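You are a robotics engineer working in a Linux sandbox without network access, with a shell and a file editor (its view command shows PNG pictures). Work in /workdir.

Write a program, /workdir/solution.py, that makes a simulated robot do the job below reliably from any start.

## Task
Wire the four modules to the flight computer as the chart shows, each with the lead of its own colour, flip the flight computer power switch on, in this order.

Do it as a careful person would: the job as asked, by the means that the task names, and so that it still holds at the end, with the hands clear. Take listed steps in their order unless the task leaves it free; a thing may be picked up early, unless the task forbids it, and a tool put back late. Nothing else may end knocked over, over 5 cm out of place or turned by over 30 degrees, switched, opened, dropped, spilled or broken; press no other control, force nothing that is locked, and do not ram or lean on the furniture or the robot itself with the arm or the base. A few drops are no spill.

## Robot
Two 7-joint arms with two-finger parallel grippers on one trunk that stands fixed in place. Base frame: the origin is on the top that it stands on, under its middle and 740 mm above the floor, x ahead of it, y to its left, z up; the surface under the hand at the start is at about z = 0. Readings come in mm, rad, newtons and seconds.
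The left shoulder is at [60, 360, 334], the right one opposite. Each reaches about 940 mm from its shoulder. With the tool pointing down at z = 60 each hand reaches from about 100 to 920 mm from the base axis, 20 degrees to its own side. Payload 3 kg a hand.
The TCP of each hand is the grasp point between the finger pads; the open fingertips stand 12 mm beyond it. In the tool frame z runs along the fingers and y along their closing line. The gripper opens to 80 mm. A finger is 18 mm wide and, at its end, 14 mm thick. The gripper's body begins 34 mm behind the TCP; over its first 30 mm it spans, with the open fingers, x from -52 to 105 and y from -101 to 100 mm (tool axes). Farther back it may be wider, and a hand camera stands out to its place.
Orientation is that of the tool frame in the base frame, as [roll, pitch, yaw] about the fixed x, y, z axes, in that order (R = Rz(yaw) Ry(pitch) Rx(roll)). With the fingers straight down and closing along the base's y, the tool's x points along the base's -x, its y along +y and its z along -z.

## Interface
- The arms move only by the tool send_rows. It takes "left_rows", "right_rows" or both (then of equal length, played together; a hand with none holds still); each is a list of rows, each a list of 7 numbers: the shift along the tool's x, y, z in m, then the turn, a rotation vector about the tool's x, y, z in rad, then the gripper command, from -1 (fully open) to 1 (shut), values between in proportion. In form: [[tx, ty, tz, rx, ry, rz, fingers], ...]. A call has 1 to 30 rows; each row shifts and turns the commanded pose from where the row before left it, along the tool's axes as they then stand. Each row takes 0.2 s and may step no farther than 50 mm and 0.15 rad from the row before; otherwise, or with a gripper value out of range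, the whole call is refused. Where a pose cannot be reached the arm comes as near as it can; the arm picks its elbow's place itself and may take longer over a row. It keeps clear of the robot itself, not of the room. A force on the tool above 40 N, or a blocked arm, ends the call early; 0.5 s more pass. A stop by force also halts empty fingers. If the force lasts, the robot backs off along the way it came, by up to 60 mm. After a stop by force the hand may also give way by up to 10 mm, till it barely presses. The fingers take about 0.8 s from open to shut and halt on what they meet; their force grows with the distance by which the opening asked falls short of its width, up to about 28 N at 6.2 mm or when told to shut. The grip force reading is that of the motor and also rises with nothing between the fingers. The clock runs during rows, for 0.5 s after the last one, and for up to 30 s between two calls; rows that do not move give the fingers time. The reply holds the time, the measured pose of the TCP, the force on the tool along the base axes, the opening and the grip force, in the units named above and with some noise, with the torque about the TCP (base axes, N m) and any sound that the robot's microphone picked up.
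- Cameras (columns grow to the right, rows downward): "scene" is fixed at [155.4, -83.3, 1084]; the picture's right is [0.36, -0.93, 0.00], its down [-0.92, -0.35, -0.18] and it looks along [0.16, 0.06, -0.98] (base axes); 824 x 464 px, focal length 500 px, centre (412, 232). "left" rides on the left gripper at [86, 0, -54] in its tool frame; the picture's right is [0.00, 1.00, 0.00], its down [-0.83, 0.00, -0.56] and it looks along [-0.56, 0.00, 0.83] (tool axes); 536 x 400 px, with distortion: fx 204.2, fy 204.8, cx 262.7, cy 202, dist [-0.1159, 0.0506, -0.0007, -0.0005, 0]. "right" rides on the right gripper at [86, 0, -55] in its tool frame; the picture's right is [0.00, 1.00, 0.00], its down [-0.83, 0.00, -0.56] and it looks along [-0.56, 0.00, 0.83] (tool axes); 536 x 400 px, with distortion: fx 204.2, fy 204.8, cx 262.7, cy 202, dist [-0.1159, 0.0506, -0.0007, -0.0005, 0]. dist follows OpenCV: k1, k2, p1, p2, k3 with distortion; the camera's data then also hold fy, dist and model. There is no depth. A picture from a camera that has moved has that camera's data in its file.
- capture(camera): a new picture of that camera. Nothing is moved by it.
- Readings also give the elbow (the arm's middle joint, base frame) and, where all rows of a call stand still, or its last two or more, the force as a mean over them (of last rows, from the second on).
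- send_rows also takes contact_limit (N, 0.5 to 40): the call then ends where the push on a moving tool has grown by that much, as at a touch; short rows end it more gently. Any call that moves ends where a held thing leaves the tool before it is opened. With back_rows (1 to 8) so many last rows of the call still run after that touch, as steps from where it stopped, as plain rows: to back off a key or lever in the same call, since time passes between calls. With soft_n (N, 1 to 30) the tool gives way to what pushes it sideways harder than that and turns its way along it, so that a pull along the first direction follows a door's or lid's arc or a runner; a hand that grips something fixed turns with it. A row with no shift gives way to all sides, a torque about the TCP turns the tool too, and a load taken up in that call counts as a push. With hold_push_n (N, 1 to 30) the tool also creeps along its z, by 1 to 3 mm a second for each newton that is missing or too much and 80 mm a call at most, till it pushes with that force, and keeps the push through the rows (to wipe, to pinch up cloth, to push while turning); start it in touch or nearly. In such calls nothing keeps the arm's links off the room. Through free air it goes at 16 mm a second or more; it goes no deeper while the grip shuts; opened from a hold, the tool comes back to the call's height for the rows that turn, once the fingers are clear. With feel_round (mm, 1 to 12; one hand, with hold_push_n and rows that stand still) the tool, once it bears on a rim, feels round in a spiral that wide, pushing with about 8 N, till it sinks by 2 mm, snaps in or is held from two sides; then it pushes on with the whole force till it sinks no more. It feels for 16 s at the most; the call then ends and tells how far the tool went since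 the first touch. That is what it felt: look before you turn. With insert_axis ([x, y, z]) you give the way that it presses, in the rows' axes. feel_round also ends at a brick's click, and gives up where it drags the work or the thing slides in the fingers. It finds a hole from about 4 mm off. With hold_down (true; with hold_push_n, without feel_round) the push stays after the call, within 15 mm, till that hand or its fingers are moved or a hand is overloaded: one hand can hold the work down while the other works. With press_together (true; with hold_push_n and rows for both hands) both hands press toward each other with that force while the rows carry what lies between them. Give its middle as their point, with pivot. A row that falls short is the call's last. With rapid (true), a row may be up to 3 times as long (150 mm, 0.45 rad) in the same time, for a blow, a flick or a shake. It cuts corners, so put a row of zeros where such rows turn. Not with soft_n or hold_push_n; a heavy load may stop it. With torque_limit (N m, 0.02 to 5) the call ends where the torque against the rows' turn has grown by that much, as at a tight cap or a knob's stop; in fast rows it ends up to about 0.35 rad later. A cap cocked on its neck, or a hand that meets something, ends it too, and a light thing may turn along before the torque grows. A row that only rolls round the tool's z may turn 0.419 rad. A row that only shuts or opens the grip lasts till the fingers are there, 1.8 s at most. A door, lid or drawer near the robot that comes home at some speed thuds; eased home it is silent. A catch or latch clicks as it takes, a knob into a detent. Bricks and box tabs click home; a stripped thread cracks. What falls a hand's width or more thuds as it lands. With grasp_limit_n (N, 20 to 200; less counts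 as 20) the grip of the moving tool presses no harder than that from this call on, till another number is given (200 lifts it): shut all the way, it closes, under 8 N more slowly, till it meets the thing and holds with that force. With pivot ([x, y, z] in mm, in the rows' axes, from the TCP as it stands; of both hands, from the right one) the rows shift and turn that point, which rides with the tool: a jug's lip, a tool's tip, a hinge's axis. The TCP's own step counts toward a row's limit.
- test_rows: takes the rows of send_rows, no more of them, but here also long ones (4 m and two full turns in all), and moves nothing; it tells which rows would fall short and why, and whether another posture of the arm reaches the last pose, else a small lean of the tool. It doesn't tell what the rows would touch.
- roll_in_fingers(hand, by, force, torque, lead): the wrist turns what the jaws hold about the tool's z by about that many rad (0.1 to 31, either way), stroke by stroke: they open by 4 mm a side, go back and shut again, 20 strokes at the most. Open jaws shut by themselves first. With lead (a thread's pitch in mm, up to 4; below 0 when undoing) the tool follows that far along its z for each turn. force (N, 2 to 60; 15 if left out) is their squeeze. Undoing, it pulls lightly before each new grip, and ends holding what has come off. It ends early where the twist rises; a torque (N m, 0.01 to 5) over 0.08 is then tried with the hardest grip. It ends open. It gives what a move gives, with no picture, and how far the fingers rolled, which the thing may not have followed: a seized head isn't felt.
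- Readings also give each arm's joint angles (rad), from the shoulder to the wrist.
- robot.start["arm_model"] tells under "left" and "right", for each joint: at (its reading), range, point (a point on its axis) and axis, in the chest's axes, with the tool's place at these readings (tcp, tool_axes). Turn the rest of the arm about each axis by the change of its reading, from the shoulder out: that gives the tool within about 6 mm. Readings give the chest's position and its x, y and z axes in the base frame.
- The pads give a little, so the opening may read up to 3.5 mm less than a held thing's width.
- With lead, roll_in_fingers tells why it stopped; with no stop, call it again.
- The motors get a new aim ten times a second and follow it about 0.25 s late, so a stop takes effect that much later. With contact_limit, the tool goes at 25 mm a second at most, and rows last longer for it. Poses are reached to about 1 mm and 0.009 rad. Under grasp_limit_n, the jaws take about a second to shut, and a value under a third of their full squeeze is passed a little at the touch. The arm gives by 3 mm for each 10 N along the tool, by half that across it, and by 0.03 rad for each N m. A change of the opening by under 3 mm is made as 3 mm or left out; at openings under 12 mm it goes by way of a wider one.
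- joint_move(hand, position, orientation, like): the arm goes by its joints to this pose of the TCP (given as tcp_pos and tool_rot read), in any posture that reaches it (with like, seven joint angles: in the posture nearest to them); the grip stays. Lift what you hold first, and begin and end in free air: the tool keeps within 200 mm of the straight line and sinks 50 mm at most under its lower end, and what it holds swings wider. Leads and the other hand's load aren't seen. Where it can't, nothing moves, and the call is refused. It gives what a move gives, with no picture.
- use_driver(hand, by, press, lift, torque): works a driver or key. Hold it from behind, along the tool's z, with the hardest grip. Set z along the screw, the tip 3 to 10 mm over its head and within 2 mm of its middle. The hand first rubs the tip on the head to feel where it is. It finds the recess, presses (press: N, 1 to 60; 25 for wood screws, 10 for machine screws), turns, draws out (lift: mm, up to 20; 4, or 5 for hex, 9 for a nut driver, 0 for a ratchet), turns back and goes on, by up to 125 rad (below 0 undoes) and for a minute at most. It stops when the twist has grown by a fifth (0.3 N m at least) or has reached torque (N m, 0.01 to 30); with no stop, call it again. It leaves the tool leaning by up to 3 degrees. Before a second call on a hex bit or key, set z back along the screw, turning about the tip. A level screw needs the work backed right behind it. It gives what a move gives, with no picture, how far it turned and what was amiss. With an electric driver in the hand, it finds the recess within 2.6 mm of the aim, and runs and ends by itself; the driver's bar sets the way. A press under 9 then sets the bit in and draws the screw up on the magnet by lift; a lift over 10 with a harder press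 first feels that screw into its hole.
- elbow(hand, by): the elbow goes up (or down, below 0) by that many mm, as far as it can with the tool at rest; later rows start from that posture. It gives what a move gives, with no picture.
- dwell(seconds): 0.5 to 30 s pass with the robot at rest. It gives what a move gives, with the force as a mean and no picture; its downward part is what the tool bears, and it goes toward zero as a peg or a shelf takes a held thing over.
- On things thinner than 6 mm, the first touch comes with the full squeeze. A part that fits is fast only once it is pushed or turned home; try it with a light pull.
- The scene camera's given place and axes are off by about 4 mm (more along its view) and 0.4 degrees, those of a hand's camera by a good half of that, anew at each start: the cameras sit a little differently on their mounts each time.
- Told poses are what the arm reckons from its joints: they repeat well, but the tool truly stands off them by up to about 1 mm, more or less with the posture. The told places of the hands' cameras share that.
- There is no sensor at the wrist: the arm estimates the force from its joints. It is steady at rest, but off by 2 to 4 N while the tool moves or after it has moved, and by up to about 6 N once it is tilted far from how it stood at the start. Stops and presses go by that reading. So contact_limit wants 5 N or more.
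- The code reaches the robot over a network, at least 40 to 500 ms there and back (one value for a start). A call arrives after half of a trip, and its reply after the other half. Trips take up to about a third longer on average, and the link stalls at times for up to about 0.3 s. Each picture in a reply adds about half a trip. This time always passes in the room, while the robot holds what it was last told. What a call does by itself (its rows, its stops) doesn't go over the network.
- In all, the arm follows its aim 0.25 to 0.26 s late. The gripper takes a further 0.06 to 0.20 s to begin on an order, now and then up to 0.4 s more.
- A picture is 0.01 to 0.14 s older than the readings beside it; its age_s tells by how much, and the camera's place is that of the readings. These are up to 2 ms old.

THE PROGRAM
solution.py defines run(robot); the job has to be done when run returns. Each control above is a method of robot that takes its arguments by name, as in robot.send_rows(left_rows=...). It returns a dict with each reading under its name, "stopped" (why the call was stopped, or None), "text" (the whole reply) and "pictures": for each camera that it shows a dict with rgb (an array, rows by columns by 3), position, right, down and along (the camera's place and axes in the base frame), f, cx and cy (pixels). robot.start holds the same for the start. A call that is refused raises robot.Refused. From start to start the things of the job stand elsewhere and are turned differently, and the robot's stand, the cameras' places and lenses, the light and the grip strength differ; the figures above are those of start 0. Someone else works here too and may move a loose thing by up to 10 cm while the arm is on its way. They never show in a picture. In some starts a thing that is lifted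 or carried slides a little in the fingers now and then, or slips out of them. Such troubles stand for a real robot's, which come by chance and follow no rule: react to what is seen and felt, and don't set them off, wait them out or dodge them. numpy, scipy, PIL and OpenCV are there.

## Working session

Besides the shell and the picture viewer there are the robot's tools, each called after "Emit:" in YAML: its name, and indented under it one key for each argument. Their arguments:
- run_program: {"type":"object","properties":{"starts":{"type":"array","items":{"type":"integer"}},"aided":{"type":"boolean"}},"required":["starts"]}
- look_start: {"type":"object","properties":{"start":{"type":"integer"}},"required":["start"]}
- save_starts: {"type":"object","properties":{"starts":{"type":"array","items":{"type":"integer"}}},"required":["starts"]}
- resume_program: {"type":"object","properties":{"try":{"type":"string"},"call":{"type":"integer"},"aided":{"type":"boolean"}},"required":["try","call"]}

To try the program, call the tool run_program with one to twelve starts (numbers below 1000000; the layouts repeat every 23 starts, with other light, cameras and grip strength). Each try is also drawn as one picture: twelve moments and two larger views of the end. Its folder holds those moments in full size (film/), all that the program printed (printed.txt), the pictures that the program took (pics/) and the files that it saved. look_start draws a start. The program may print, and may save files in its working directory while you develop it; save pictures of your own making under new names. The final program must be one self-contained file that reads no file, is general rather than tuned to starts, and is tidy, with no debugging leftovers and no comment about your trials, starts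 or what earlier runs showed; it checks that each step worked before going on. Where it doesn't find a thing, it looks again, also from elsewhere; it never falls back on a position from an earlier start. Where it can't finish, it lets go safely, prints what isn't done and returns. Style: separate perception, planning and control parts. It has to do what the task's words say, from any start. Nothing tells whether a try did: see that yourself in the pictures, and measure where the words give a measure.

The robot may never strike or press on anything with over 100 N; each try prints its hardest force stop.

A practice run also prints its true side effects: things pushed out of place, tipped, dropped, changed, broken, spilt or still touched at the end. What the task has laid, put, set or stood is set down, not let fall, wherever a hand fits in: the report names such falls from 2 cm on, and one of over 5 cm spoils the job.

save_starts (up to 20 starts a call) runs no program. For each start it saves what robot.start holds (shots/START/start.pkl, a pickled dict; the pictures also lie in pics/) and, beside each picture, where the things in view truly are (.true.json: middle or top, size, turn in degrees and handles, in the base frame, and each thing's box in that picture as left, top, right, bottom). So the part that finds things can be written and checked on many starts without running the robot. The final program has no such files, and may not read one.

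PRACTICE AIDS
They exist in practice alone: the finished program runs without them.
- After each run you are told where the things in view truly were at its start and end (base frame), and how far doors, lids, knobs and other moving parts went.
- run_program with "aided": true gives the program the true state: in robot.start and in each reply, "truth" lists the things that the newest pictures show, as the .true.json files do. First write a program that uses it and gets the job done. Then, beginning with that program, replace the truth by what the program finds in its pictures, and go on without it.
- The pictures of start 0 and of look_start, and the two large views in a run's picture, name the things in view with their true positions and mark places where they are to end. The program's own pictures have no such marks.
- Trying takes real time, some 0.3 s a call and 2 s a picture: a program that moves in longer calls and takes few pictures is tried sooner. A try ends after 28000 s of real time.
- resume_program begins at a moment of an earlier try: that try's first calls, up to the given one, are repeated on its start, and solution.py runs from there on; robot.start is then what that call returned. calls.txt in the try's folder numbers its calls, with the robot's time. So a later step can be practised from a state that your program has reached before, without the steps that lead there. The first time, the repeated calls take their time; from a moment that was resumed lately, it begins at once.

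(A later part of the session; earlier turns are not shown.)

```bash
cd /workdir && cat src/a_geometry.py src/b_perception.py
```

```text
"""Wire the four modules to the flight computer as the chart shows, then switch it on.

The hand cameras are first fitted to the port labels; then the modules are found and the chart is
read.  After that the robot goes round one loop: look at the plugs that are in, trace the loose
leads, choose one move (lay a lead aside, draw a plug into the open, or plug it in) and make it.
The switch is tipped over only once all eight plugs have been seen to be home.

Lengths are in mm and angles in rad.  The file has four parts: geometry, perception, planning and
control; run() is at its end.
"""
import itertools
from contextlib import suppress
from dataclasses import dataclass, replace
from functools import lru_cache

import cv2
import numpy as np
from scipy.ndimage import distance_transform_edt, find_objects, label, map_coordinates
from scipy.optimize import least_squares
from scipy.spatial import ConvexHull, KDTree
from scipy.spatial.distance import cdist
from scipy.spatial.transform import Rotation

# =============================================================================================
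# Geometry: frames, and the dimensions of the robot and of the parts
# =============================================================================================


class Frame:
    """A rigid pose.  Calling it maps points from its own axes to those of its parent."""

    def __init__(self, p=(0, 0, 0), R=np.eye(3)):
        self.p, self.R = np.array(p, float), np.array(R, float)

    def __call__(self, points):
        return np.asarray(points, float) @ self.R.T + self.p

    def __matmul__(self, other):
        return Frame(self(other.p), self.R @ other.R)

    @property
    def inv(self):
        return Frame(-self.R.T @ self.p, self.R.T)

    @property
    def yaw(self):
        return np.arctan2(-self.R[0, 1], self.R[1, 1])

    def nudged(self, twist):
        """This pose shifted by twist[:3] and turned by twist[3:], both in its own axes."""
        return self @ Frame(twist[:3], Rotation.from_rotvec(twist[3:]).as_matrix())

    def shifted(self, by):
        """This pose shifted along its parent's axes."""
        return Frame(self.p + by, self.R)

    def at_height(self, z):
        """This pose, raised or lowered to z."""
        return Frame((*self.p[:2], z), self.R)


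def level(p, yaw=0.0):
    """An upright frame at p whose x axis has the given heading."""
    return Frame(p, Rotation.from_euler('z', yaw).as_matrix())


def hand(p, yaw=0.0, lean=0.0):
    """A tool pose with the fingers down, the camera behind and the fingertips leaning ahead."""
    return Frame(p, Rotation.from_euler('ZY', (yaw, -lean)).as_matrix() @ np.diag([-1.0, 1.0, -1.0]))


def box(x, y, z):
    """The corners of a box, from its ranges along the axes."""
    return np.array(list(itertools.product(x, y, z)), float)


def wrap(angle):
    """The same angle, between -pi and pi."""
    return (angle + np.pi) % (2 * np.pi) - np.pi


def direction(angle):
    """The unit vector on the table for each angle."""
    return np.stack([np.cos(angle), np.sin(angle)], -1)


def heading(lines):
    """Which way each line of points on the table points at its start."""
    nose = lines[..., 0, :] - lines[..., 1, :]
    return np.arctan2(nose[..., 1], nose[..., 0])


# The left arm; the right one is its mirror image.
SHOULDER = np.array([60.0, 360.0, 334.0])
WRIST_BEHIND, WRIST_INWARD = 207.0, 88.0    # from the TCP along the tool, and from there toward the shoulder
EASY_REACH = (255.0, 640.0)                 # from the shoulder to the wrist
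BASE_ROOM = 245.0                           # from the other arm's base to the TCP

# The hand, in the tool frame.
FULL_OPENING = 80.0
FINGERTIP = 12.0                    # how far the fingertips stand beyond the TCP
FINGER_HALF_WIDTH = 9.0
FINGER_THICKNESS = 14.0
PALM = box((-31, 31), (-101, 101), (-100, -34))
PALM_EDGE = np.linspace((28, -101, -36), (28, 101, -36), 15)    # the rounded edge that the camera looks past
HAND_FITTINGS = [box((-52, -31), (-35, 35), (-100, -40)), box((31, 105), (-22, 22), (-100, -46))]


def finger_parts(opening):
    """The corners of the convex pieces that make up both fingers."""
    w = opening / 2
    tip = box((-9, 9), (w, w + FINGER_THICKNESS), (-6, FINGERTIP))
    link = np.r_[box((-9, 9), (w + 4, w + 16), (-5,)), box((-12, 12), (w + 17, w + 37), (-25, -36))]
    return [part * (1, sign, 1) for part in (tip, link) for sign in (1, -1)]


# A plug, in a frame at the middle of its body with x toward its nose.
PLUG_HALF = np.array([14.0, 10.0, 7.0])
PLUG_CHAMFER = 1.5
PLUG_BODY = np.concatenate([box(*np.outer(PLUG_HALF - PLUG_CHAMFER * (1 - axis), (-1, 1))) for axis in np.eye(3)])
BOOT_END = -24.0
PLUG_BOOT = np.r_[box((-14,), (-4, 4), (-4, 4)), box((BOOT_END,), (-3, 3), (-3, 3))]
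CABLE_RADIUS = 2.0
CABLE_LENGTH = 425.0                # from boot to boot

# The rig, in a frame on the table under the middle of the computer's front, with x into it.
PORTS = 'ABCDEF'
PORT_Y = np.linspace(80.0, -80.0, len(PORTS))
SOCKET_Z = 24.0
COMPUTER = box((0, 78), (-101, 101), (0, 51))
COMPUTER_TOP = [box((29, 78), (-23, 90), (50, 60)), box((33, 67), (-78, -62), (50, 84))]    # fins, switch
SWITCH_PIVOT_X = 50.0
FRONT_LABEL_Z, FRONT_LABEL_SIZE = 41.0, (13.0, 13.0)
TOP_LABEL_X, TOP_LABEL_Z, TOP_LABEL_SIZE = 9.5, 50.3, (14.0, 14.0)
MODULE_LABEL_Z, MODULE_LABEL_SIZE = 39.0, (44.0, 9.0)
MODULE = box((0, 58), (-35, 35), (0, 48))
MODULE_TOP = {'red': box((5, 54), (-25, 25), (48, 81)),          # lidar
              'yellow': box((39, 53), (-27, -13), (48, 128)),    # antenna
              'green': box((27, 49), (-32, 32), (48, 63)),       # camera
              'blue': box((3, 55), (-27, 27), (48, 63))}         # receiver
CHART_MIDDLE = (185, 0, 230)        # about where the chart's diagram stands
CHART_PITCH = 0.147                 # from port to port on it, in widths of the computer's box


# =============================================================================================
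# Perception
# =============================================================================================

# Each colour's hue and its tolerance in degrees, and its least saturation; the table counts as grey.
COLOURS = {'red': (2, 20, 0.25), 'yellow': (42, 20, 0.27), 'green': (135, 38, 0.19), 'blue': (224, 25, 0.30)}
LEVEL_AXES = np.array([[0, -1.0, 0], [-1.0, 0, 0]])         # right and down on a level face
FRONT_AXES = np.array([[0, -1.0, 0], [0, 0, -1.0]])         # right and down on a front face
CHART_AXES = np.array([[0, -1.0, 0], [-0.3, 0, -0.954]])    # right and down on the chart, which leans back


def sample(image, uv):
    """The image's values at pixel positions of any shape, 0 outside of it."""
    values = image.astype(np.result_type(image, np.float32), copy=False)
    return map_coordinates(values, [uv[..., 1], uv[..., 0]], order=1)


class View:
    """One picture of a hand camera, with the geometry to look up points of the room in it."""

    def __init__(self, picture, tool, opening):
        self.rgb = np.asarray(picture['rgb'])[..., :3].astype(np.float32)
        self.told = Frame(picture['position'], np.transpose([picture[k] for k in ('right', 'down', 'along')]))
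        self.focal = np.array([picture['f'], picture.get('fy', picture['f'])])
        self.centre = np.array([picture['cx'], picture['cy']])
        self.distortion = np.array(picture.get('dist', np.zeros(5)), float)
        self.tool, self.opening = tool, opening
        self.modules = {}           # the solid of each colour against which a plug's edge is lost
        self.adjust(np.zeros(6), np.full(3, 170.0))

    def adjust(self, mount, grey):
        """Take in the camera's error on its mount and the colour that the table has in it."""
        self.pose = self.told.nudged(mount)
        self.image = self.rgb / grey.astype(np.float32)
        self.white = self.image.min(2)
        self.tones = self.image @ np.exp(2j * np.pi * np.arange(3) / 3)     # each colour as a point of a plane
        self.hsv = cv2.cvtColor(cv2.GaussianBlur(self.image, (0, 0), 0.6), cv2.COLOR_RGB2HSV)
        self.tints = {}
        self.blocked = self.cover([self.tool(part) for part in finger_parts(self.opening)])
        edge = self.project(self.tool(PALM_EDGE))
        self.blocked |= np.arange(len(self.rgb))[:, None] > np.interp(np.arange(self.rgb.shape[1]), *edge.T) - 4
        return self

    def project(self, points, pose=None):
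        """The pixel positions of points of the room, seen from the camera's pose or from another."""
        q = (pose or self.pose).inv(points)
        depth = np.maximum(q[..., 2], 1e-3)
        x, y = np.clip(q[..., 0] / depth, -2.5, 2.5), np.clip(q[..., 1] / depth, -2.5, 2.5)
        k1, k2, p1, p2, k3 = self.distortion
        r2 = x * x + y * y
        gain = 1 + r2 * (k1 + r2 * (k2 + r2 * k3))
        xy = np.stack([x * gain + 2 * p1 * x * y + p2 * (r2 + 2 * x * x),
                       y * gain + p1 * (r2 + 2 * y * y) + 2 * p2 * x * y], -1)
        return xy * self.focal + self.centre

    def cover(self, solids, margin=1):
        """The pixels that these convex solids cover."""
        mask = np.zeros(self.rgb.shape[:2], np.uint8)
        for corners in solids:
            points = np.concatenate([corners] + [(corners[:, None] * t + corners * (1 - t)).reshape(-1, 3)
                                                 for t in (0.25, 0.5)])
            cv2.fillConvexPoly(mask, cv2.convexHull(np.round(self.project(points)).astype(np.int32)), 1)
        return cv2.dilate(mask, np.ones((2 * margin + 1,) * 2, np.uint8)) > 0

    def sees(self, points):
        """Which of the points lie in the picture and are not behind the hand."""
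        return sample(~self.blocked, self.project(points)) > 0.99

    def margin(self, uv):
        """How far these pixel positions lie inside the picture."""
        return np.minimum(uv, np.array(self.rgb.shape[1::-1]) - uv).min(-1)

    def tint(self, colour):
        """How strongly each pixel has this colour; 1 is the threshold."""
        if colour not in self.tints:
            hue, tolerance, least = COLOURS[colour]
            off = np.abs((self.hsv[..., 0] - hue + 180) % 360 - 180)
            value = self.hsv[..., 2]
            fit = np.clip((tolerance - off) / 8 + 0.5, 0, 1)
            self.tints[colour] = fit * self.hsv[..., 1] * value / (value + 0.1) / least
        return self.tints[colour]

    def patch(self, image, middle, axes, size, scale):
        """The image on a rectangle in the room, at scale pixels a millimetre."""
        i, j = (np.arange(-round(s * scale / 2), round(s * scale / 2) + 1) / scale for s in size)
        uv = self.project(middle + i[None, :, None] * axes[0] + j[:, None, None] * axes[1]).astype(np.float32)
        return cv2.remap(image.astype(np.float32, copy=False), uv[..., 0], uv[..., 1], cv2.INTER_LINEAR)


def table_grey(view):
    """The colour of the bare table in this picture."""
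    below = np.r_[view.pose.p[:2], 0]
    pixels = view.patch(view.rgb, below, LEVEL_AXES, (500, 200), 0.25).reshape(-1, 3)
    return np.median(pixels[pixels.min(1) > 30], axis=0)


# -------------------------------------------------------------------- the rig and the chart

def label_template(size, scale, offsets=(0.0,), border=2.0, ink=0.55):
    """Light labels with some print, at these offsets in a row on a darker ground."""
    half = np.array([max(offsets) + size[0] / 2, size[1] / 2]) + border
    i, j = (np.arange(-round(h * scale), round(h * scale) + 1) / scale for h in half)
    across = size[0] / 2 - np.abs(i[:, None] - np.array(offsets)).min(1)
    inside = np.minimum(across[None, :], size[1] / 2 - np.abs(j)[:, None])
    template = np.clip(inside * scale + 0.5, 0, 1) - ink * np.clip((inside - 2.0) * scale + 0.5, 0, 1)
    return cv2.GaussianBlur(template.astype(np.float32), (0, 0), max(0.4 * scale, 0.8))


def match(view, image, middle, axes, template, scale, reach):
    """Where on a plane the template fits best, within reach of middle; and how well."""
    size = (np.array(template.shape[::-1]) - 1) / scale + 2 * np.array(reach)
    patch, template = view.patch(image, middle, axes, size, scale), template - template.mean()
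    mean, square = (cv2.matchTemplate(p, np.ones_like(template), cv2.TM_CCORR) / template.size
                    for p in (patch, patch * patch))
    contrast = np.sqrt(np.maximum(square - mean * mean, 0) + 0.03 ** 2)
    scores = cv2.matchTemplate(patch, template, cv2.TM_CCORR) / (template.size * template.std() * contrast)
    j, i = np.unravel_index(scores.argmax(), scores.shape)
    if not (0 < i < scores.shape[1] - 1 and 0 < j < scores.shape[0] - 1):
        return middle, 0.0
    peak = [n + 0.5 * (a - c) / min(a - 2 * b + c, -1e-9)
            for n, (a, b, c) in ((i, scores[j, i - 1:i + 2]), (j, scores[j - 1:j + 2, i]))]
    return middle + (np.array(peak) - (np.array(scores.shape[::-1]) - 1) / 2) / scale @ axes, scores[j, i]


def find_label_row(view, near, reach, yaws, lift=0.0):
    """The computer's frame from the row of port letters on its top, and the match's score.

    lift is how much higher the row seems to be, through the camera's error."""
    template = label_template(TOP_LABEL_SIZE, 1.0, PORT_Y, border=8.0)[8:-8]
    found = []
    for yaw in yaws:
        axes = LEVEL_AXES @ level((0, 0, 0), yaw).R.T
        place, score = match(view, view.white, np.r_[near[:2], TOP_LABEL_Z + lift], axes, template, 1.0, reach)
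        found.append((level((*place[:2], 0), yaw) @ Frame((-TOP_LABEL_X, 0, 0)), score))
    return max(found, key=lambda f: f[1])


def find_computer(views):
    """The computer's frame, roughly, or None."""
    found = [find_label_row(v, v.tool.p, (400, 250), np.radians(np.arange(-30, 31, 3)), lift)
             for v in views for lift in (-6, 0, 6)]
    frame, score = max(found, key=lambda f: f[1])
    return frame if score > 0.62 else None


def find_label(view, middle, axes, size, reach, colour=None):
    """The true middle of the label that is expected here, on black or on a colour; or None."""
    corners = middle + box((-0.5, 0.5), (-0.5, 0.5), (0,))[:, :2] * size @ axes
    ray = middle - view.pose.p
    if not view.sees(corners).all() or abs(np.cross(*axes) @ ray) < 0.35 * np.linalg.norm(ray):
        return None
    image, ink = (-np.minimum(view.tint(colour) / 3, 1), 0.0) if colour else (view.white, 0.55)
    place, score = match(view, image, middle, axes, label_template(size, 4.0, ink=ink), 4.0, reach)
    return place if score > 0.6 else None


def calibrate(views, frame, grey):
    """A camera's error on its mount and the computer's frame, from the port labels; or None."""
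    labels = [((0, y, FRONT_LABEL_Z), FRONT_AXES, FRONT_LABEL_SIZE) for y in PORT_Y]
    labels += [((TOP_LABEL_X, y, TOP_LABEL_Z), LEVEL_AXES, TOP_LABEL_SIZE) for y in PORT_Y]
    spread = np.r_[3.0, 3.0, 5.0, [0.006] * 3, 50.0, 50.0, 0.6, 0.1]

    # x holds the twist of the camera on its mount, then the shift and the turn of the computer.
< truncated lines 308-395 >
...ormal @ (corners[a] - corners.mean(0)))] * count
    points, normals = np.reshape(points, (-1, 3)), np.reshape(normals, (-1, 2))
    hidden = view.blocked | view.cover([pose(PLUG_BOOT)] + view.modules.get(colour, []))
    shown = sample(~hidden, view.project(pose(points))) > 0.99
    return points[shown], normals[shown]


def find_edges(view, colour, uv, normals, reach):
    """Where the colour ends, within reach of each pixel position, measured along its normal; or NaN."""
    steps = np.arange(-reach, reach + 0.01, 0.25)
    places = uv[:, None] + steps[None, :, None] * normals[:, None]

    def beside(*offsets):
        return np.mean([sample(view.tint(colour), places + offset * normals[:, None]) for offset in offsets], axis=0)

    inner, outer = beside(-1.5, -2.5), beside(2.0, 3.0)
    falls = beside(-0.4, -1.0, -1.6) - beside(0.4, 1.0, 1.6) - 0.4 * (steps / reach) ** 2
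    falls = np.where((inner > 1.1) & (outer < 0.55 * inner), falls, 0)
    return np.where(falls.max(1) > 0.2, (uv * normals).sum(1) + steps[falls.argmax(1)], np.nan)


def fit_plug(views, colour, guess, spread, body=PLUG_BODY):
    """A plug's pose from its outline, and the share of the outline that agrees with it.

    spread tells how far each of the six parts of the pose may be expected to lie from the guess."""
    spread, twist = np.array(spread, float), np.zeros(6)

    def gaps(twist):
        pose = guess.nudged(twist)
        return np.concatenate([(view.project(pose(points)) * normals).sum(1) - edges
                               for view, points, normals, edges in marks])

    def misses(twist):
        return np.r_[np.arctan(np.nan_to_num(gaps(twist)) * 2 / reach) * reach / 2, twist / spread]

    for reach in (7, 4, 2, 2):
        marks, pose = [], guess.nudged(twist)
        for view in views:
            points, normals = outline(view, colour, pose, body)
            marks.append((view, points, normals, find_edges(view, colour, view.project(pose(points)), normals, reach)))
        if np.isfinite(gaps(twist)).sum() < 5:
            return guess, 0.0
        twist = least_squares(misses, twist, x_scale=spread, max_nfev=12).x
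    return guess.nudged(twist), np.mean(np.abs(np.nan_to_num(gaps(twist), nan=9)) < 1.0)


def plug_heading(view, colour, middle):
    """The heading of a plug, from its shape and from the black boot and the cable behind it."""
    yaws = np.radians(np.arange(0, 360, 6))
    poses = [level(middle, yaw) for yaw in yaws]

    def look(image, points):
        return sample(image, view.project(np.array([pose(points) for pose in poses]))).mean(1)

    own = np.minimum(view.tint(colour), 1.5) / 1.5
    black = np.clip(1 - view.hsv[..., 2] / np.median(look(view.hsv[..., 2], [(0, 25, 0)])), 0, 1) * (1 - own)
    body = look(own, box((-11, 11), (-7, 7), (6,))) - look(own, box((-8, 0, 8), (-15, 15), (0,)))
    boot = look(black, box((-21, -18), (0,), (1,))) - 0.7 * look(black, box((-24,), (-11, 11), (1,)))
    score = body + 1.5 * boot + look(own, box((-28, -32), (0,), (-1,)))
    return yaws[score.argmax()]


@dataclass
class Plug:
    """A loose plug as it was seen; its quality is the share of its outline that fits."""
    pose: Frame
    quality: float
    on_side: bool = False

    @property
    def level(self):
        """Its pose, taken as flat on the table."""
        return level((*self.pose.p[:2], PLUG_HALF[2]), self.pose.yaw)


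# How far a plug's pose may be from the guess, as a twist: on the table, and in a socket.
LYING = (20, 20, 0.7, 0.03, 0.04, 0.5)
SEATED = (3, 1, 0.5, 0.03, 0.03, 0.08)


def measure_plug(views, colour, guess):
    """The plug that lies on the table about here, flat or on its side."""
    flat = Plug(*fit_plug(views, colour, level((*guess.p[:2], PLUG_HALF[2]), guess.yaw), LYING))
    if flat.quality > 0.85:
        return flat
    upright = level((*guess.p[:2], PLUG_HALF[1]), guess.yaw)
    side = Plug(*fit_plug(views, colour, upright, LYING, PLUG_BODY[:, [0, 2, 1]]), on_side=True)
    return side if side.quality > flat.quality + 0.1 else flat


def find_seated(views, colour, seat):
    """The pose, relative to this seat, of a plug of this colour that sits there; or None."""
    views = [view for view in views if view.sees(seat(box((-30, -5), (-12, 12), (0,)))).all()]
    if not views:
        return None
    view = min(views, key=lambda view: np.linalg.norm(view.pose.p - seat.p))
    pose, quality = fit_plug([view], colour, seat, SEATED)
    note('sits', colour, seat.p.round(), seat.inv(pose.p), np.degrees((seat.inv @ pose).yaw), quality)
    return seat.inv @ pose if quality > 0.25 and np.linalg.norm(pose.p - seat.p) < 4.2 else None


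# ------------------------------------------------------------------------------------ leads

CABLE_STEP = 5.0                # between the points of a traced cable
KNOTS, HALF_KNOTS = 21, 11      # how many points stand for a lead in planning, and for half of it


def follow(worth, starts, goal=None, width=250):
    """The smooth curve, a cable long at most, that gathers the most worth from one of the starts (x, y, heading).

    It is a beam search that keeps so many curves at each step; one that ends near the goal is preferred."""
    turns = np.linspace(-0.4, 0.4, 9)
    paths, headings, totals = starts[:, None, :2], starts[:, 2], np.zeros(len(starts))
    best, most = paths[0], 0.0
    for _ in range(round(CABLE_LENGTH / CABLE_STEP) + 3):
        parent = np.repeat(np.arange(len(paths)), len(turns))
        angles = (headings[:, None] + turns).ravel()
        points = paths[parent, -1] + CABLE_STEP * direction(angles)
        gains = worth(points)
        fresh = np.linalg.norm(paths[:, :-4] - paths[:, -1:], axis=-1).min(1, initial=np.inf) > 3.5
        gains = np.where(fresh[parent], gains, np.minimum(gains, -0.1))
        total = totals[parent] + gains - 3 * (angles - headings[parent]) ** 2
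        order = np.argsort(-total)
        cell = np.round(points / 2) @ (1e6, 1e3) + np.round(wrap(angles) / 0.2)
        kept = order[np.sort(np.unique(cell[order], return_index=True)[1])[:width]]
        paths = np.concatenate([paths[parent[kept]], points[kept, None]], 1)
        headings, totals = angles[kept], total[kept]
        bonus = 0 if goal is None else np.maximum(8 - np.linalg.norm(paths[:, -1] - goal, axis=1) / 4, 0)
        merit = totals + bonus
        if merit.max() > most:
            best, most = paths[merit.argmax()], merit.max()
    return best


@dataclass
class Lead:
    """What shows of a lead, from one end to the other."""
    cable: np.ndarray
    plugs: list             # the loose plug at either end, or None
    tones: np.ndarray       # the colours that show round each point of the cable
    whole: bool

    def reversed(self):
        """The same lead, from its other end."""
        return Lead(self.cable[::-1], self.plugs[::-1], self.tones[::-1], self.whole)

    @property
    def head(self):
        """Where the plug at its start is, or must be if it is hidden."""
        if self.plugs[0]:
            return self.plugs[0].pose.p[:2]
        outward = self.cable[0] - self.cable[3]
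        return self.cable[0] + 30 * outward / np.linalg.norm(outward)

    @property
    def line(self):
        """The cable, with four more points through the plug at either end."""
        first, last = (np.linspace(2 * lead.head - lead.cable[0], lead.cable[0], 5)[:-1]
                       for lead in (self, self.reversed()))
        return np.r_[first, self.cable, last[::-1]]

    @property
    def knots(self):
        """A few evenly spaced points from the middle of one plug to that of the other."""
        line = self.line[2:-2]
        way = np.r_[0, np.cumsum(np.linalg.norm(np.diff(line, axis=0), axis=1))]
        return np.transpose([np.interp(np.linspace(0, way[-1], KNOTS), way, values) for values in line.T])

    def lies_under(self, other):
        """At which points of its cable this lead passes under the other: there the other's colour shows."""
        shares = ((self.tones - self.tones.mean()) / (other.tones.mean() - self.tones.mean())).real
        return (cdist(self.cable, other.line).min(1) < 6) & (shares.max(1) > 0.6)

    def underpasses(self, other):
        """How often this lead passes under the other from that one's left, less how often from its right."""
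        gaps, total = cdist(self.cable, other.line), 0
        nearest = gaps.argmin(1)
        lefts = np.gradient(other.line, axis=0)[nearest, ::-1] * (-1, 1)
        sides = np.pad(np.sign(((self.cable - other.line[nearest]) * lefts).sum(1)), 1, 'edge')
        layers = self.lies_under(other).astype(int) - np.pad(other.lies_under(self), 4)[nearest]
        for touch, in find_objects(label(gaps.min(1) < 8)[0]):
            before, after = sides[touch.start], sides[touch.stop + 1]
            passes = [layer for layer, _ in itertools.groupby(filter(None, layers[touch]))]
            if len(passes) % 2 != (before != after):
                passes = passes[:-1]
            total += sum(before * (-1) ** k for k, layer in enumerate(passes) if layer > 0)
        return total


class TableMap:
    """The table from above, each place taken from the view that shows it best."""
    CELL = 1.5

    def __init__(self, views, solids, x_range, y_range):
        self.views = views
        self.corner = np.array([x_range[0], y_range[0]], float)
        x, y = np.meshgrid(np.arange(*x_range, self.CELL), np.arange(*y_range, self.CELL), indexing='ij')
        ground = np.stack([x, y, np.full_like(x, 4.0)], -1)
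        self.tints = {colour: np.zeros(x.shape, np.float32) for colour in COLOURS}
        self.tones, self.source, least = np.zeros(x.shape, complex), np.full(x.shape, -1), np.full(x.shape, np.inf)
        for index, view in enumerate(views):
            uv, ray = view.project(ground), ground - view.pose.p
            cost = (ray ** 2).sum(-1) / np.abs(ray[..., 2]) * np.interp(view.margin(uv), (20, 50), (3, 1))
            better = (sample(~(view.blocked | view.cover(solids, 2)), uv) > 0.99) & (cost < least)
            self.source[better], least[better] = index, cost[better]
            self.tones[better] = sample(view.tones, uv[better])
            for colour in COLOURS:
                self.tints[colour][better] = sample(view.tint(colour), uv[better])
        self.masks = {colour: tint > 1 for colour, tint in self.tints.items()}
        disc = cv2.getStructuringElement(cv2.MORPH_ELLIPSE, (7, 7))
        self.thick = {colour: cv2.morphologyEx(mask.astype(np.uint8), cv2.MORPH_OPEN, disc)
                      for colour, mask in self.masks.items()}

    def cells(self, points):
        """Pixel positions in the map's arrays."""
        return ((np.asarray(points)[..., :2] - self.corner) / self.CELL)[..., ::-1]

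    def places(self, mask):
        """The points of the table under the mask."""
        return np.argwhere(mask) * self.CELL + self.corner

    def distance_to(self, mask):
        """A function that tells how far points are from the nearest cell of the mask."""
        distances = distance_transform_edt(~mask) * self.CELL if mask.any() else np.full(mask.shape, 1e3)
        return lambda points: sample(distances, self.cells(points))

    def other_plugs(self, colour, place):
        """The mask of all plugs but the one of this colour that lies here."""
        blobs = label(self.thick[colour])[0]
        here = blobs[blobs > 0][np.linalg.norm(self.places(blobs > 0) - place[:2], axis=1) < 15]
        return np.any([self.thick[c] for c in COLOURS if c != colour], axis=0) | ~np.isin(blobs, np.r_[0, here])

    def plugs(self, colour):
        """The plugs of this colour that lie in the open."""
        count, blobs, stats, middles = cv2.connectedComponentsWithStats(self.thick[colour])
        found = []
        for k in range(1, count):
            if 250 < stats[k, cv2.CC_STAT_AREA] * self.CELL ** 2 < 1500:
                middle = np.r_[middles[k][::-1] * self.CELL + self.corner, PLUG_HALF[2]]
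                view = self.views[np.bincount(self.source[blobs == k]).argmax()]
                middle += (view.pose.p - middle) * (1, 1, 0) * 3 / view.pose.p[2]
                found.append(measure_plug([view], colour, level(middle, plug_heading(view, colour, middle))))
        return sorted((plug for plug in found if plug.quality > 0.5), key=lambda plug: -plug.quality)

    def lead(self, colour, seats):
        """The lead of this colour, beginning at the poses of those of its plugs that are home; or None."""
        plugs = self.plugs(colour)[:2 - len(seats)]
        ends = seats + [plug.pose for plug in plugs]
        tint = cv2.GaussianBlur(self.tints[colour], (0, 0), 0.8) * (1 - cv2.dilate(self.thick[colour], np.ones((3, 3))))
        hidden = (self.source < 0) | np.any([mask for c, mask in self.masks.items() if c != colour], axis=0)
        image = np.maximum(np.tanh(tint) - 0.4, np.where(hidden, -0.1, -0.4))

        def worth(points):
            return sample(image + 0.4, self.cells(points)) - 0.4

        if ends:
            reach = 16 if seats else 4
            places = ends[0](box((BOOT_END,), np.linspace(-reach, reach, 17), (0,)))
            starts = [(*place[:2], ends[0].yaw + np.pi + turn) for place in places for turn in (-0.4, 0, 0.4)]
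        else:
            starts = self.loose_end(worth, cv2.GaussianBlur(tint, (0, 0), 8) * (tint > 1))
        cable = follow(worth, np.array(starts), ends[1]((BOOT_END, 0, 0))[:2] if len(ends) == 2 else None)
        if len(cable) < 16:
            return None
        if len(ends) == 2 and np.linalg.norm(cable[-1] - ends[1].p[:2]) > 50:
            plugs = plugs[:max(1 - len(seats), 0)]
        cable[1:-1] = (cable[:-2] + cable[1:-1] + cable[2:]) / 3
        fine = cable[:, None] + np.linspace(-0.4, 0.4, 5)[:, None] * np.gradient(cable, axis=0)[:, None]
        whole = CABLE_STEP * (sample(self.source >= 0, self.cells(cable)) > 0.5).sum() > 0.93 * CABLE_LENGTH
        plugs = ([None] * len(seats) + plugs + [None, None])[:2]
        return Lead(cable, plugs, sample(self.tones, self.cells(fine)), whole)

    def loose_end(self, worth, strength):
        """Where and which way to begin on a cable with no plug in sight: the end that its plainest part leads to."""
        place = self.places(strength == strength.max())[0]
        path = follow(worth, np.array([(*place, angle) for angle in np.arange(0, 2 * np.pi, 0.2)]))
        return [(*path[-1], np.arctan2(*(path[max(len(path) - 3, 0)] - path[-1])[::-1]))]


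# ------------------------------------------------------------------------------- the switch

def find_switch(views, frame):
    """The middle of the switch's cap in the rig's frame, or None: what is red in all views, over the computer."""
    grid = np.stack(np.meshgrid(np.arange(15, 85.0), np.arange(-100, 100.0), np.arange(58, 92.0)), -1).reshape(-1, 3)
    for view in views:
        grid = grid[sample(view.tint('red'), view.project(frame(grid))) > 1.5]
    return grid.mean(0) if 300 < len(grid) < 9000 else None
```

```bash
cd /workdir && sed -n 1,330p src/d_planning.py
```

```text
# =============================================================================================
# Planning
#
# Each possible move gets a cost: about 0 for a plug that goes straight into its socket, more for
# a detour, a cramped place or a strained arm, and less by the mess that the move clears away.
# =============================================================================================

CARRY_Z = 58.0          # the hand's height with a plug: over the leads, yet a short way to fall
CARRY_LEAN = -0.2       # so the camera sees the held plug against the table
STAND_OFF = 100.0       # how far before the rig a plug is carried
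CLEARANCE = 4.0         # the least gap between the hand and the rig
CAUGHT_DEPTH = -15.0    # a plug that lies deeper reaches in between the modules

PINCH_OPENING = 18.0
PINCH_PLAY = 4.0        # how far from the middle of the fingers the cable may lie
PINCH_RELEASE = 45.0    # a bent cable stays wedged between fingers that open less
PINCH_Z = FINGERTIP + 1.2
DRAG_Z = 34.0

SET_DOWN_COST, DRAG_COST, RAKE_COST = 100.0, 170.0, 550.0
REPEAT_COST = 350.0     # for each time that the same move was made before
BARRED = 1000.0
WORTH_CLEARING = 70.0   # the least gain for which a lead is laid aside
WEARINESS = 25.0        # what that grows by with each move of the lead
MOST_CLEARING = 10      # after so many moves, a lead is left as it lies until its turn


# ------------------------------------------------------------------------- the rig as found

@dataclass
class Socket:
    """A socket on a module or on the computer, and the colour of the lead that belongs in it."""
    name: str
    colour: str
    y: float
    on_module: bool
    filled: bool = False

    @property
    def seat(self):
        """The pose, in the rig's frame, of a plug that is home."""
        return Frame((-PLUG_HALF[0], self.y, SOCKET_Z))


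def filled_box(corners, step):
    """Points on the faces of the box round these corners."""
    low, high = corners.min(0), corners.max(0)
    points = box(*[np.linspace(a, b, int((b - a) / step) + 2) for a, b in zip(low, high)])
    return points[(np.isclose(points, low) | np.isclose(points, high)).any(1)]


@lru_cache
def hand_points(opening):
    """Points all over the hand, in the tool frame."""
    fingers = finger_parts(opening)
    return np.concatenate([filled_box(part, 10) for part in [PALM] + HAND_FITTINGS]
                          + [filled_box(tip, 5) for tip in fingers[:2]] + fingers)


@dataclass
class Rig:
    """The computer and the modules, which are fixed along one front line."""
    frame: Frame
    sockets: list

    def pair(self, colour):
        """The two sockets of this colour, the right one first."""
        return sorted((socket for socket in self.sockets if socket.colour == colour), key=lambda socket: socket.y)

    def seats(self, colour):
        """The poses of the plugs of this colour that are home."""
        return [self.frame @ socket.seat for socket in self.pair(colour) if socket.filled]

    def tails(self, colour):
        """Where the cable leaves each of them."""
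        return [seat((BOOT_END, 0, 0))[:2] for seat in self.seats(colour)]

    def urgency(self, colour):
        """Taut leads go first: they end close to the rig, out of the way.  Then one that is begun."""
        return round(np.ptp([socket.y for socket in self.pair(colour)]) / 25), len(self.seats(colour))

    def unwired(self):
        """The colours still to be wired, in their order."""
        return sorted((colour for colour in COLOURS if len(self.seats(colour)) < 2), key=self.urgency, reverse=True)

    def depth(self, point):
        """How far a point lies beyond the rig's front line."""
        return self.frame.inv((*point[:2], 0))[0]

    def boxes(self):
        """The solids of the rig and of the plugs that are home, in the rig's frame."""
        parts = [COMPUTER] + COMPUTER_TOP
        for socket in self.sockets:
            if socket.on_module:
                parts += [part + (0, socket.y, 0) for part in (MODULE, MODULE_TOP[socket.colour])]
            if socket.filled:
                parts.append(socket.seat(box(*np.outer(PLUG_HALF, (-1, 1)))))
        return parts

    def solids(self):
        """The same in the base frame."""
        return [self.frame(part) for part in self.boxes()]

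    def modules(self):
        """The solid of each colour's module."""
        return {s.colour: [self.frame(MODULE + (0, s.y, 0))] for s in self.sockets if s.on_module}

    def clears(self, tools, opening, gap=CLEARANCE):
        """Does the hand keep clear of the rig at all of these poses?"""
        points = self.frame.inv(np.concatenate([tool(hand_points(opening)) for tool in tools]))
        points = points[points[:, 0] > -2 * PLUG_HALF[0] - gap]
        beyond = [np.maximum(part.min(0) - points, points - part.max(0)) for part in self.boxes()]
        return bool((np.linalg.norm(np.maximum(beyond, 0), axis=-1) > gap).all())


# -------------------------------------------------------------------- reach, paths and grips

def strain(sign, tools):
    """The cost of leaving the easy reach of the left (1) or right (-1) arm on the way through these poses."""
    wrists = np.array([tool((0, 0, -WRIST_BEHIND)) for tool in tools]) - SHOULDER * (1, sign, 1)
    wrists = np.concatenate([wrists[:1], *np.linspace(wrists[:-1], wrists[1:], 8)])
    reach = np.hypot(np.hypot(wrists[:, 0], wrists[:, 1]) - WRIST_INWARD, wrists[:, 2])
    to_base = min(np.linalg.norm(tool.p[:2] - SHOULDER[:2] * (1, -sign)) for tool in tools)
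    excess = max(EASY_REACH[0] - reach.min(), reach.max() - EASY_REACH[1], BASE_ROOM - to_base, 0)
    return 1.5 * excess + 10 * max(excess - 33, 0) + 0.05 * max(-sign * tools[-1].p[1], 0)


def least_strain(tools):
    """The strain for the arm that these poses suit better."""
    return min(strain(sign, tools) for sign in (1, -1))


def remoteness(points):
    """How far points of the table lie outside of the rings in which the arms work with ease."""
    spans = np.linalg.norm(points[..., None, :] - SHOULDER[:2] * ((1, 1), (1, -1)), axis=-1)
    return np.maximum(np.abs(spans - 510) - 190, BASE_ROOM + 20 - spans[..., ::-1]).clip(0).min(-1)


def approach(tool):
    """The way down to a low tool pose.  It begins far enough out for the arm to pass its own shoulder."""
    x, y = tool.p[:2]
    return [hand((max(x, 400), y, 160), tool.yaw), hand((x, y, 75), tool.yaw, CARRY_LEAN / 2)]


def lift_path(rig, tool):
    """The way of the hand up from a plug that it has taken, and back from the rig."""
    lifted = tool.at_height(CARRY_Z)
    back = lifted.shifted(rig.frame.R[:, 0] * min(-STAND_OFF - rig.depth(tool.p), 0))
    return [lifted, hand(back.p, tool.yaw, CARRY_LEAN)]


def carry_path(rig, tool, y):
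    """The way on to the place before the rig at y.  A long one tows the other plug, so it skirts the wired leads."""
    start = rig.frame.inv(tool.p)[1]
    places = [(-STAND_OFF, y)]
    if abs(y - start) > 330 and any(s.filled and (s.y - y) * (s.y - start) < 0 for s in rig.sockets):
        places.insert(0, (-2 * STAND_OFF, 0.4 * start + 0.6 * y))
    return lift_path(rig, tool) + [rig.frame @ hand((*place, CARRY_Z), lean=CARRY_LEAN) for place in places]


def push_path(rig, socket, grip):
    """The way of the hand as it pushes a plug into this socket."""
    return [rig.frame @ socket.seat.shifted((x, 0, 0)) @ grip.tool for x in (-25, 0)]


@dataclass
class Grip:
    """A way to hold a plug."""
    back: float         # the pads' middle lies so far behind the plug's
    floor: float        # the fingertips stay so far above the plug's underside
    opening: float      # for coming and going
    widths: tuple       # what the opening reads when the hold is right
    play: tuple         # how far the held plug may be from where it is meant, as a twist
    lean: float = 0.0

    @property
    def tool(self):
        """The tool's pose in the plug's frame."""
        above_tips = FINGERTIP * np.cos(self.lean) + FINGER_HALF_WIDTH * abs(np.sin(self.lean))
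        x = -self.back - (above_tips - 4) * np.tan(self.lean)
        return hand((x, 0, self.floor + above_tips - PLUG_HALF[2]), lean=self.lean)


BY_BODY = Grip(8.0, 5.2, 31.0, (17.5, 20.3), (2.0, 0.3, 0.8, 0.005, 0.012, 0.01))
BY_BOOT = Grip(24.3, 2.8, 17.0, (3.8, 7.6), (2.0, 0.6, 0.6, 0.02, 0.02, 0.04))
TILTED_WIDTHS = (17.5, 21.8)        # a plug that is only to be set down may be held a little tilted


def body_grips(*leans):
    """The grip by the body, with the hand at each of these leans."""
    return [replace(BY_BODY, lean=lean) for lean in leans]


def grips_for(rig, socket):
    """The grips with which a plug goes into this socket; by its boot where a neighbour leaves no room."""
    rig = replace(rig, sockets=[replace(s, filled=s.filled and s is not socket) for s in rig.sockets])
    pushed = rig.frame @ socket.seat.shifted((2, 0, 0))
    return [grip for grip in body_grips(0, 0.14, 0.28) if rig.clears([pushed @ grip.tool], grip.opening)] or [BY_BOOT]


class Room:
    """The free room on the table, for the plug of this colour that lies at this place."""

    def __init__(self, table, rig, colour, place):
        self.rig, self.colour = rig, colour
        self.to_cables = table.distance_to(np.any([table.tints[c] > 0.85 for c in COLOURS if c != colour], axis=0))
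        self.to_plugs = table.distance_to(table.other_plugs(colour, place))

    @staticmethod
    def footprint(tool, opening):
        """Points of the table that the fingers stand on or sweep as they close."""
        reach = opening / 2 + FINGER_THICKNESS
        return tool(box(np.linspace(-9, 9, 5), np.linspace(-reach, reach, 15), (FINGERTIP,)))

    def suits(self, pose, grip):
        """Can a plug that lies here be taken with this grip?"""
        tool = pose @ grip.tool
        fingers = self.footprint(tool, grip.opening)
        return (self.to_plugs(fingers).min() > 2
                and self.to_cables(pose(box((-12, -6, 0, 6, 12), (-6, 0, 6), (0,)))).min() > 2
                and (grip.floor > 2 * CABLE_RADIUS or self.to_cables(fingers).min() > 1.5)
                and self.rig.clears([tool, approach(tool)[-1]], grip.opening))

    def takes(self, lead, grips):
        """Those of the grips with which the first plug of the lead can be taken."""
        plug = lead.plugs[0]
        return [grip for grip in grips if plug and not plug.on_side and self.suits(plug.level, grip)]

    def crowding(self, pose):
        """The cost of a plug's lying here: 0 with room all round."""
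        tool = pose @ BY_BODY.tool
        points = np.r_[self.footprint(tool, BY_BODY.opening), pose(box((-30, 22), (-8, 8), (0,)))]
        palm = self.rig.frame.inv(tool(PALM))[:, 0].max()
        return (3 * max(12 - self.to_cables(points).min(), 0) + 4 * max(18 - self.to_plugs(points).min(), 0)
                + 4 * max(palm + 22, 0))

    def within_tether(self, point, used=0.0):
        """Does the cable, less a used length, reach this point from the plug that is home?"""
        return all(np.linalg.norm(point[:2] - tail) < CABLE_LENGTH - used for tail in self.rig.tails(self.colour))

    def side(self, socket):
        """The direction from the lead's other socket to this one."""
        return self.rig.frame.R[:2, 1] * (1 if socket is self.rig.pair(self.colour)[1] else -1)

    def overtaking(self, lead, socket, point):
        """How far the start of the lead, brought to this point, has passed its other end: that twists it."""
        return np.maximum(50 - (point[..., :2] - lead.cable[-1]) @ self.side(socket), 0)

    def unfitness(self, spot, grip):
        """The cost of setting a plug down here.  Its cable turns it, so it has to suit at nearby headings too."""
        misfits = sum(not self.suits(spot @ level((0, 0, 0), yaw), grip) for yaw in (-0.5, 0, 0.5))
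        return self.crowding(spot) + 40 * misfits

    def spot(self, socket, used):
        """A free place near this socket to set a plug down, from where an arm can put it in; not a used one."""
        frame, grip = self.rig.frame, grips_for(self.rig, socket)[0]
        there = {sign: strain(sign, push_path(self.rig, socket, grip)) for sign in (1, -1)}
        spots = [frame @ Frame((x, socket.y + y, PLUG_HALF[2]))
                 for x in np.arange(-236, -65, 14) for y in np.arange(-252, 253, 14)]

        def cost(spot):
            tools = [spot @ grip.tool, approach(spot @ grip.tool)[-1]]
            return (0.25 * np.linalg.norm(spot.p - frame((-90, socket.y, 0)))
                    + min(strain(sign, tools) + there[sign] for sign in there)
                    + BARRED * (not self.within_tether(spot.p, 50))
                    + 80 * sum(np.linalg.norm(spot.p - old.p) < 30 for old in used))

        best = sorted(spots, key=lambda spot: cost(spot) + self.crowding(spot))[:60]
        return min(best, key=lambda spot: cost(spot) + self.unfitness(spot, grip))


# ------------------------------------------------------------- how leads move, and tangle

def predict(knots, held, shifts, turns, anchored=False):
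    """How a lead comes to lie when the link after the held knot is moved by each shift and turn, and let go.

    The lead is taken as a chain with springy joints that slides with dry friction; points are complex numbers."""
    start = knots @ (1, 1j) * np.ones((len(shifts), 1))
    count = start.shape[1]
    follows, bends = np.tril(np.ones((count, count - 1)), -1), np.diff(np.eye(count + 1)[2:], axis=0)
    springs, friction = 3000 * bends.T @ bends, np.r_[12, np.ones(count - 2), 12]
    state, points, links = np.zeros((len(start), count + 1)), start, np.diff(start)
    for share in (*np.linspace(0.1, 1, 10), None):
        aims, fixed = points.copy(), [-2, -1] * anchored
        if share:
            aims[:, held] = start[:, held] + share * shifts @ (1, 1j)
            aims[:, held + 1] = aims[:, held] + np.diff(start)[:, held] * np.exp(1j * share * turns)
            fixed += [held, held + 1]
        for _ in range(3):
            weights = friction / (np.abs(points - aims) + 3)
            weights[:, fixed] = 100
            slopes = np.concatenate([np.broadcast_to((1, 1j), (*start.shape, 2)), 1j * links[:, None] * follows], -1)
            weighted = slopes.conj().swapaxes(1, 2) * weights[:, None]
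            forces = (weighted @ (points - aims)[..., None]).real + springs @ state[..., None]
            state -= np.linalg.solve((weighted @ slopes).real + springs, forces)[..., 0]
            links = np.diff(start) * np.exp(1j * state[:, 2:])
            points = start[:, :1] + state[:, :1] + 1j * state[:, 1:2] + links @ follows.T
    return np.stack([points.real, points.imag], -1)


def crossings(lines, other):
    """Where the links of each line cross those of the other one: 1 from its left, -1 from its right."""
    def straddles(a, b):
        normals = np.diff(a, axis=-2)[..., ::-1] * (1, -1)
        sides = normals @ np.swapaxes(b, -1, -2) > (normals * a[..., :-1, :]).sum(-1, keepdims=True)
        return np.diff(sides.astype(np.int8))

    return np.abs(straddles(lines, other)) * np.swapaxes(straddles(other, lines), -1, -2)


def outside(hull, points):
    """About how far points lie outside of a convex hull; below 0 within it."""
    return (points @ hull.equations[:, :2].T + hull.equations[:, 2]).max(-1)


def pairings(rig, lead, colour):
    """The lead as seen from each loose end, with that end's socket.

    The ends are shared out so that, turned toward the rig, they leave a plain bow between them and no loop."""
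    if rig.seats(colour):
        return [(lead.reversed(), socket) for socket in rig.pair(colour) if not socket.filled]
    knots = lead.knots
    turns = wrap(rig.frame.yaw - heading(np.array([knots, knots[::-1]])))
    leftward = wrap(np.diff(np.angle(np.diff(knots @ (1, 1j))))).sum() + turns[1] - turns[0]
    if not lead.whole or np.triu(crossings(knots, knots), 2).any():
        leftward = (knots[1] - knots[-2]) @ rig.frame.R[:2, 1]
    return list(zip((lead.reversed(), lead) if leftward > 0 else (lead, lead.reversed()), rig.pair(colour)))
```

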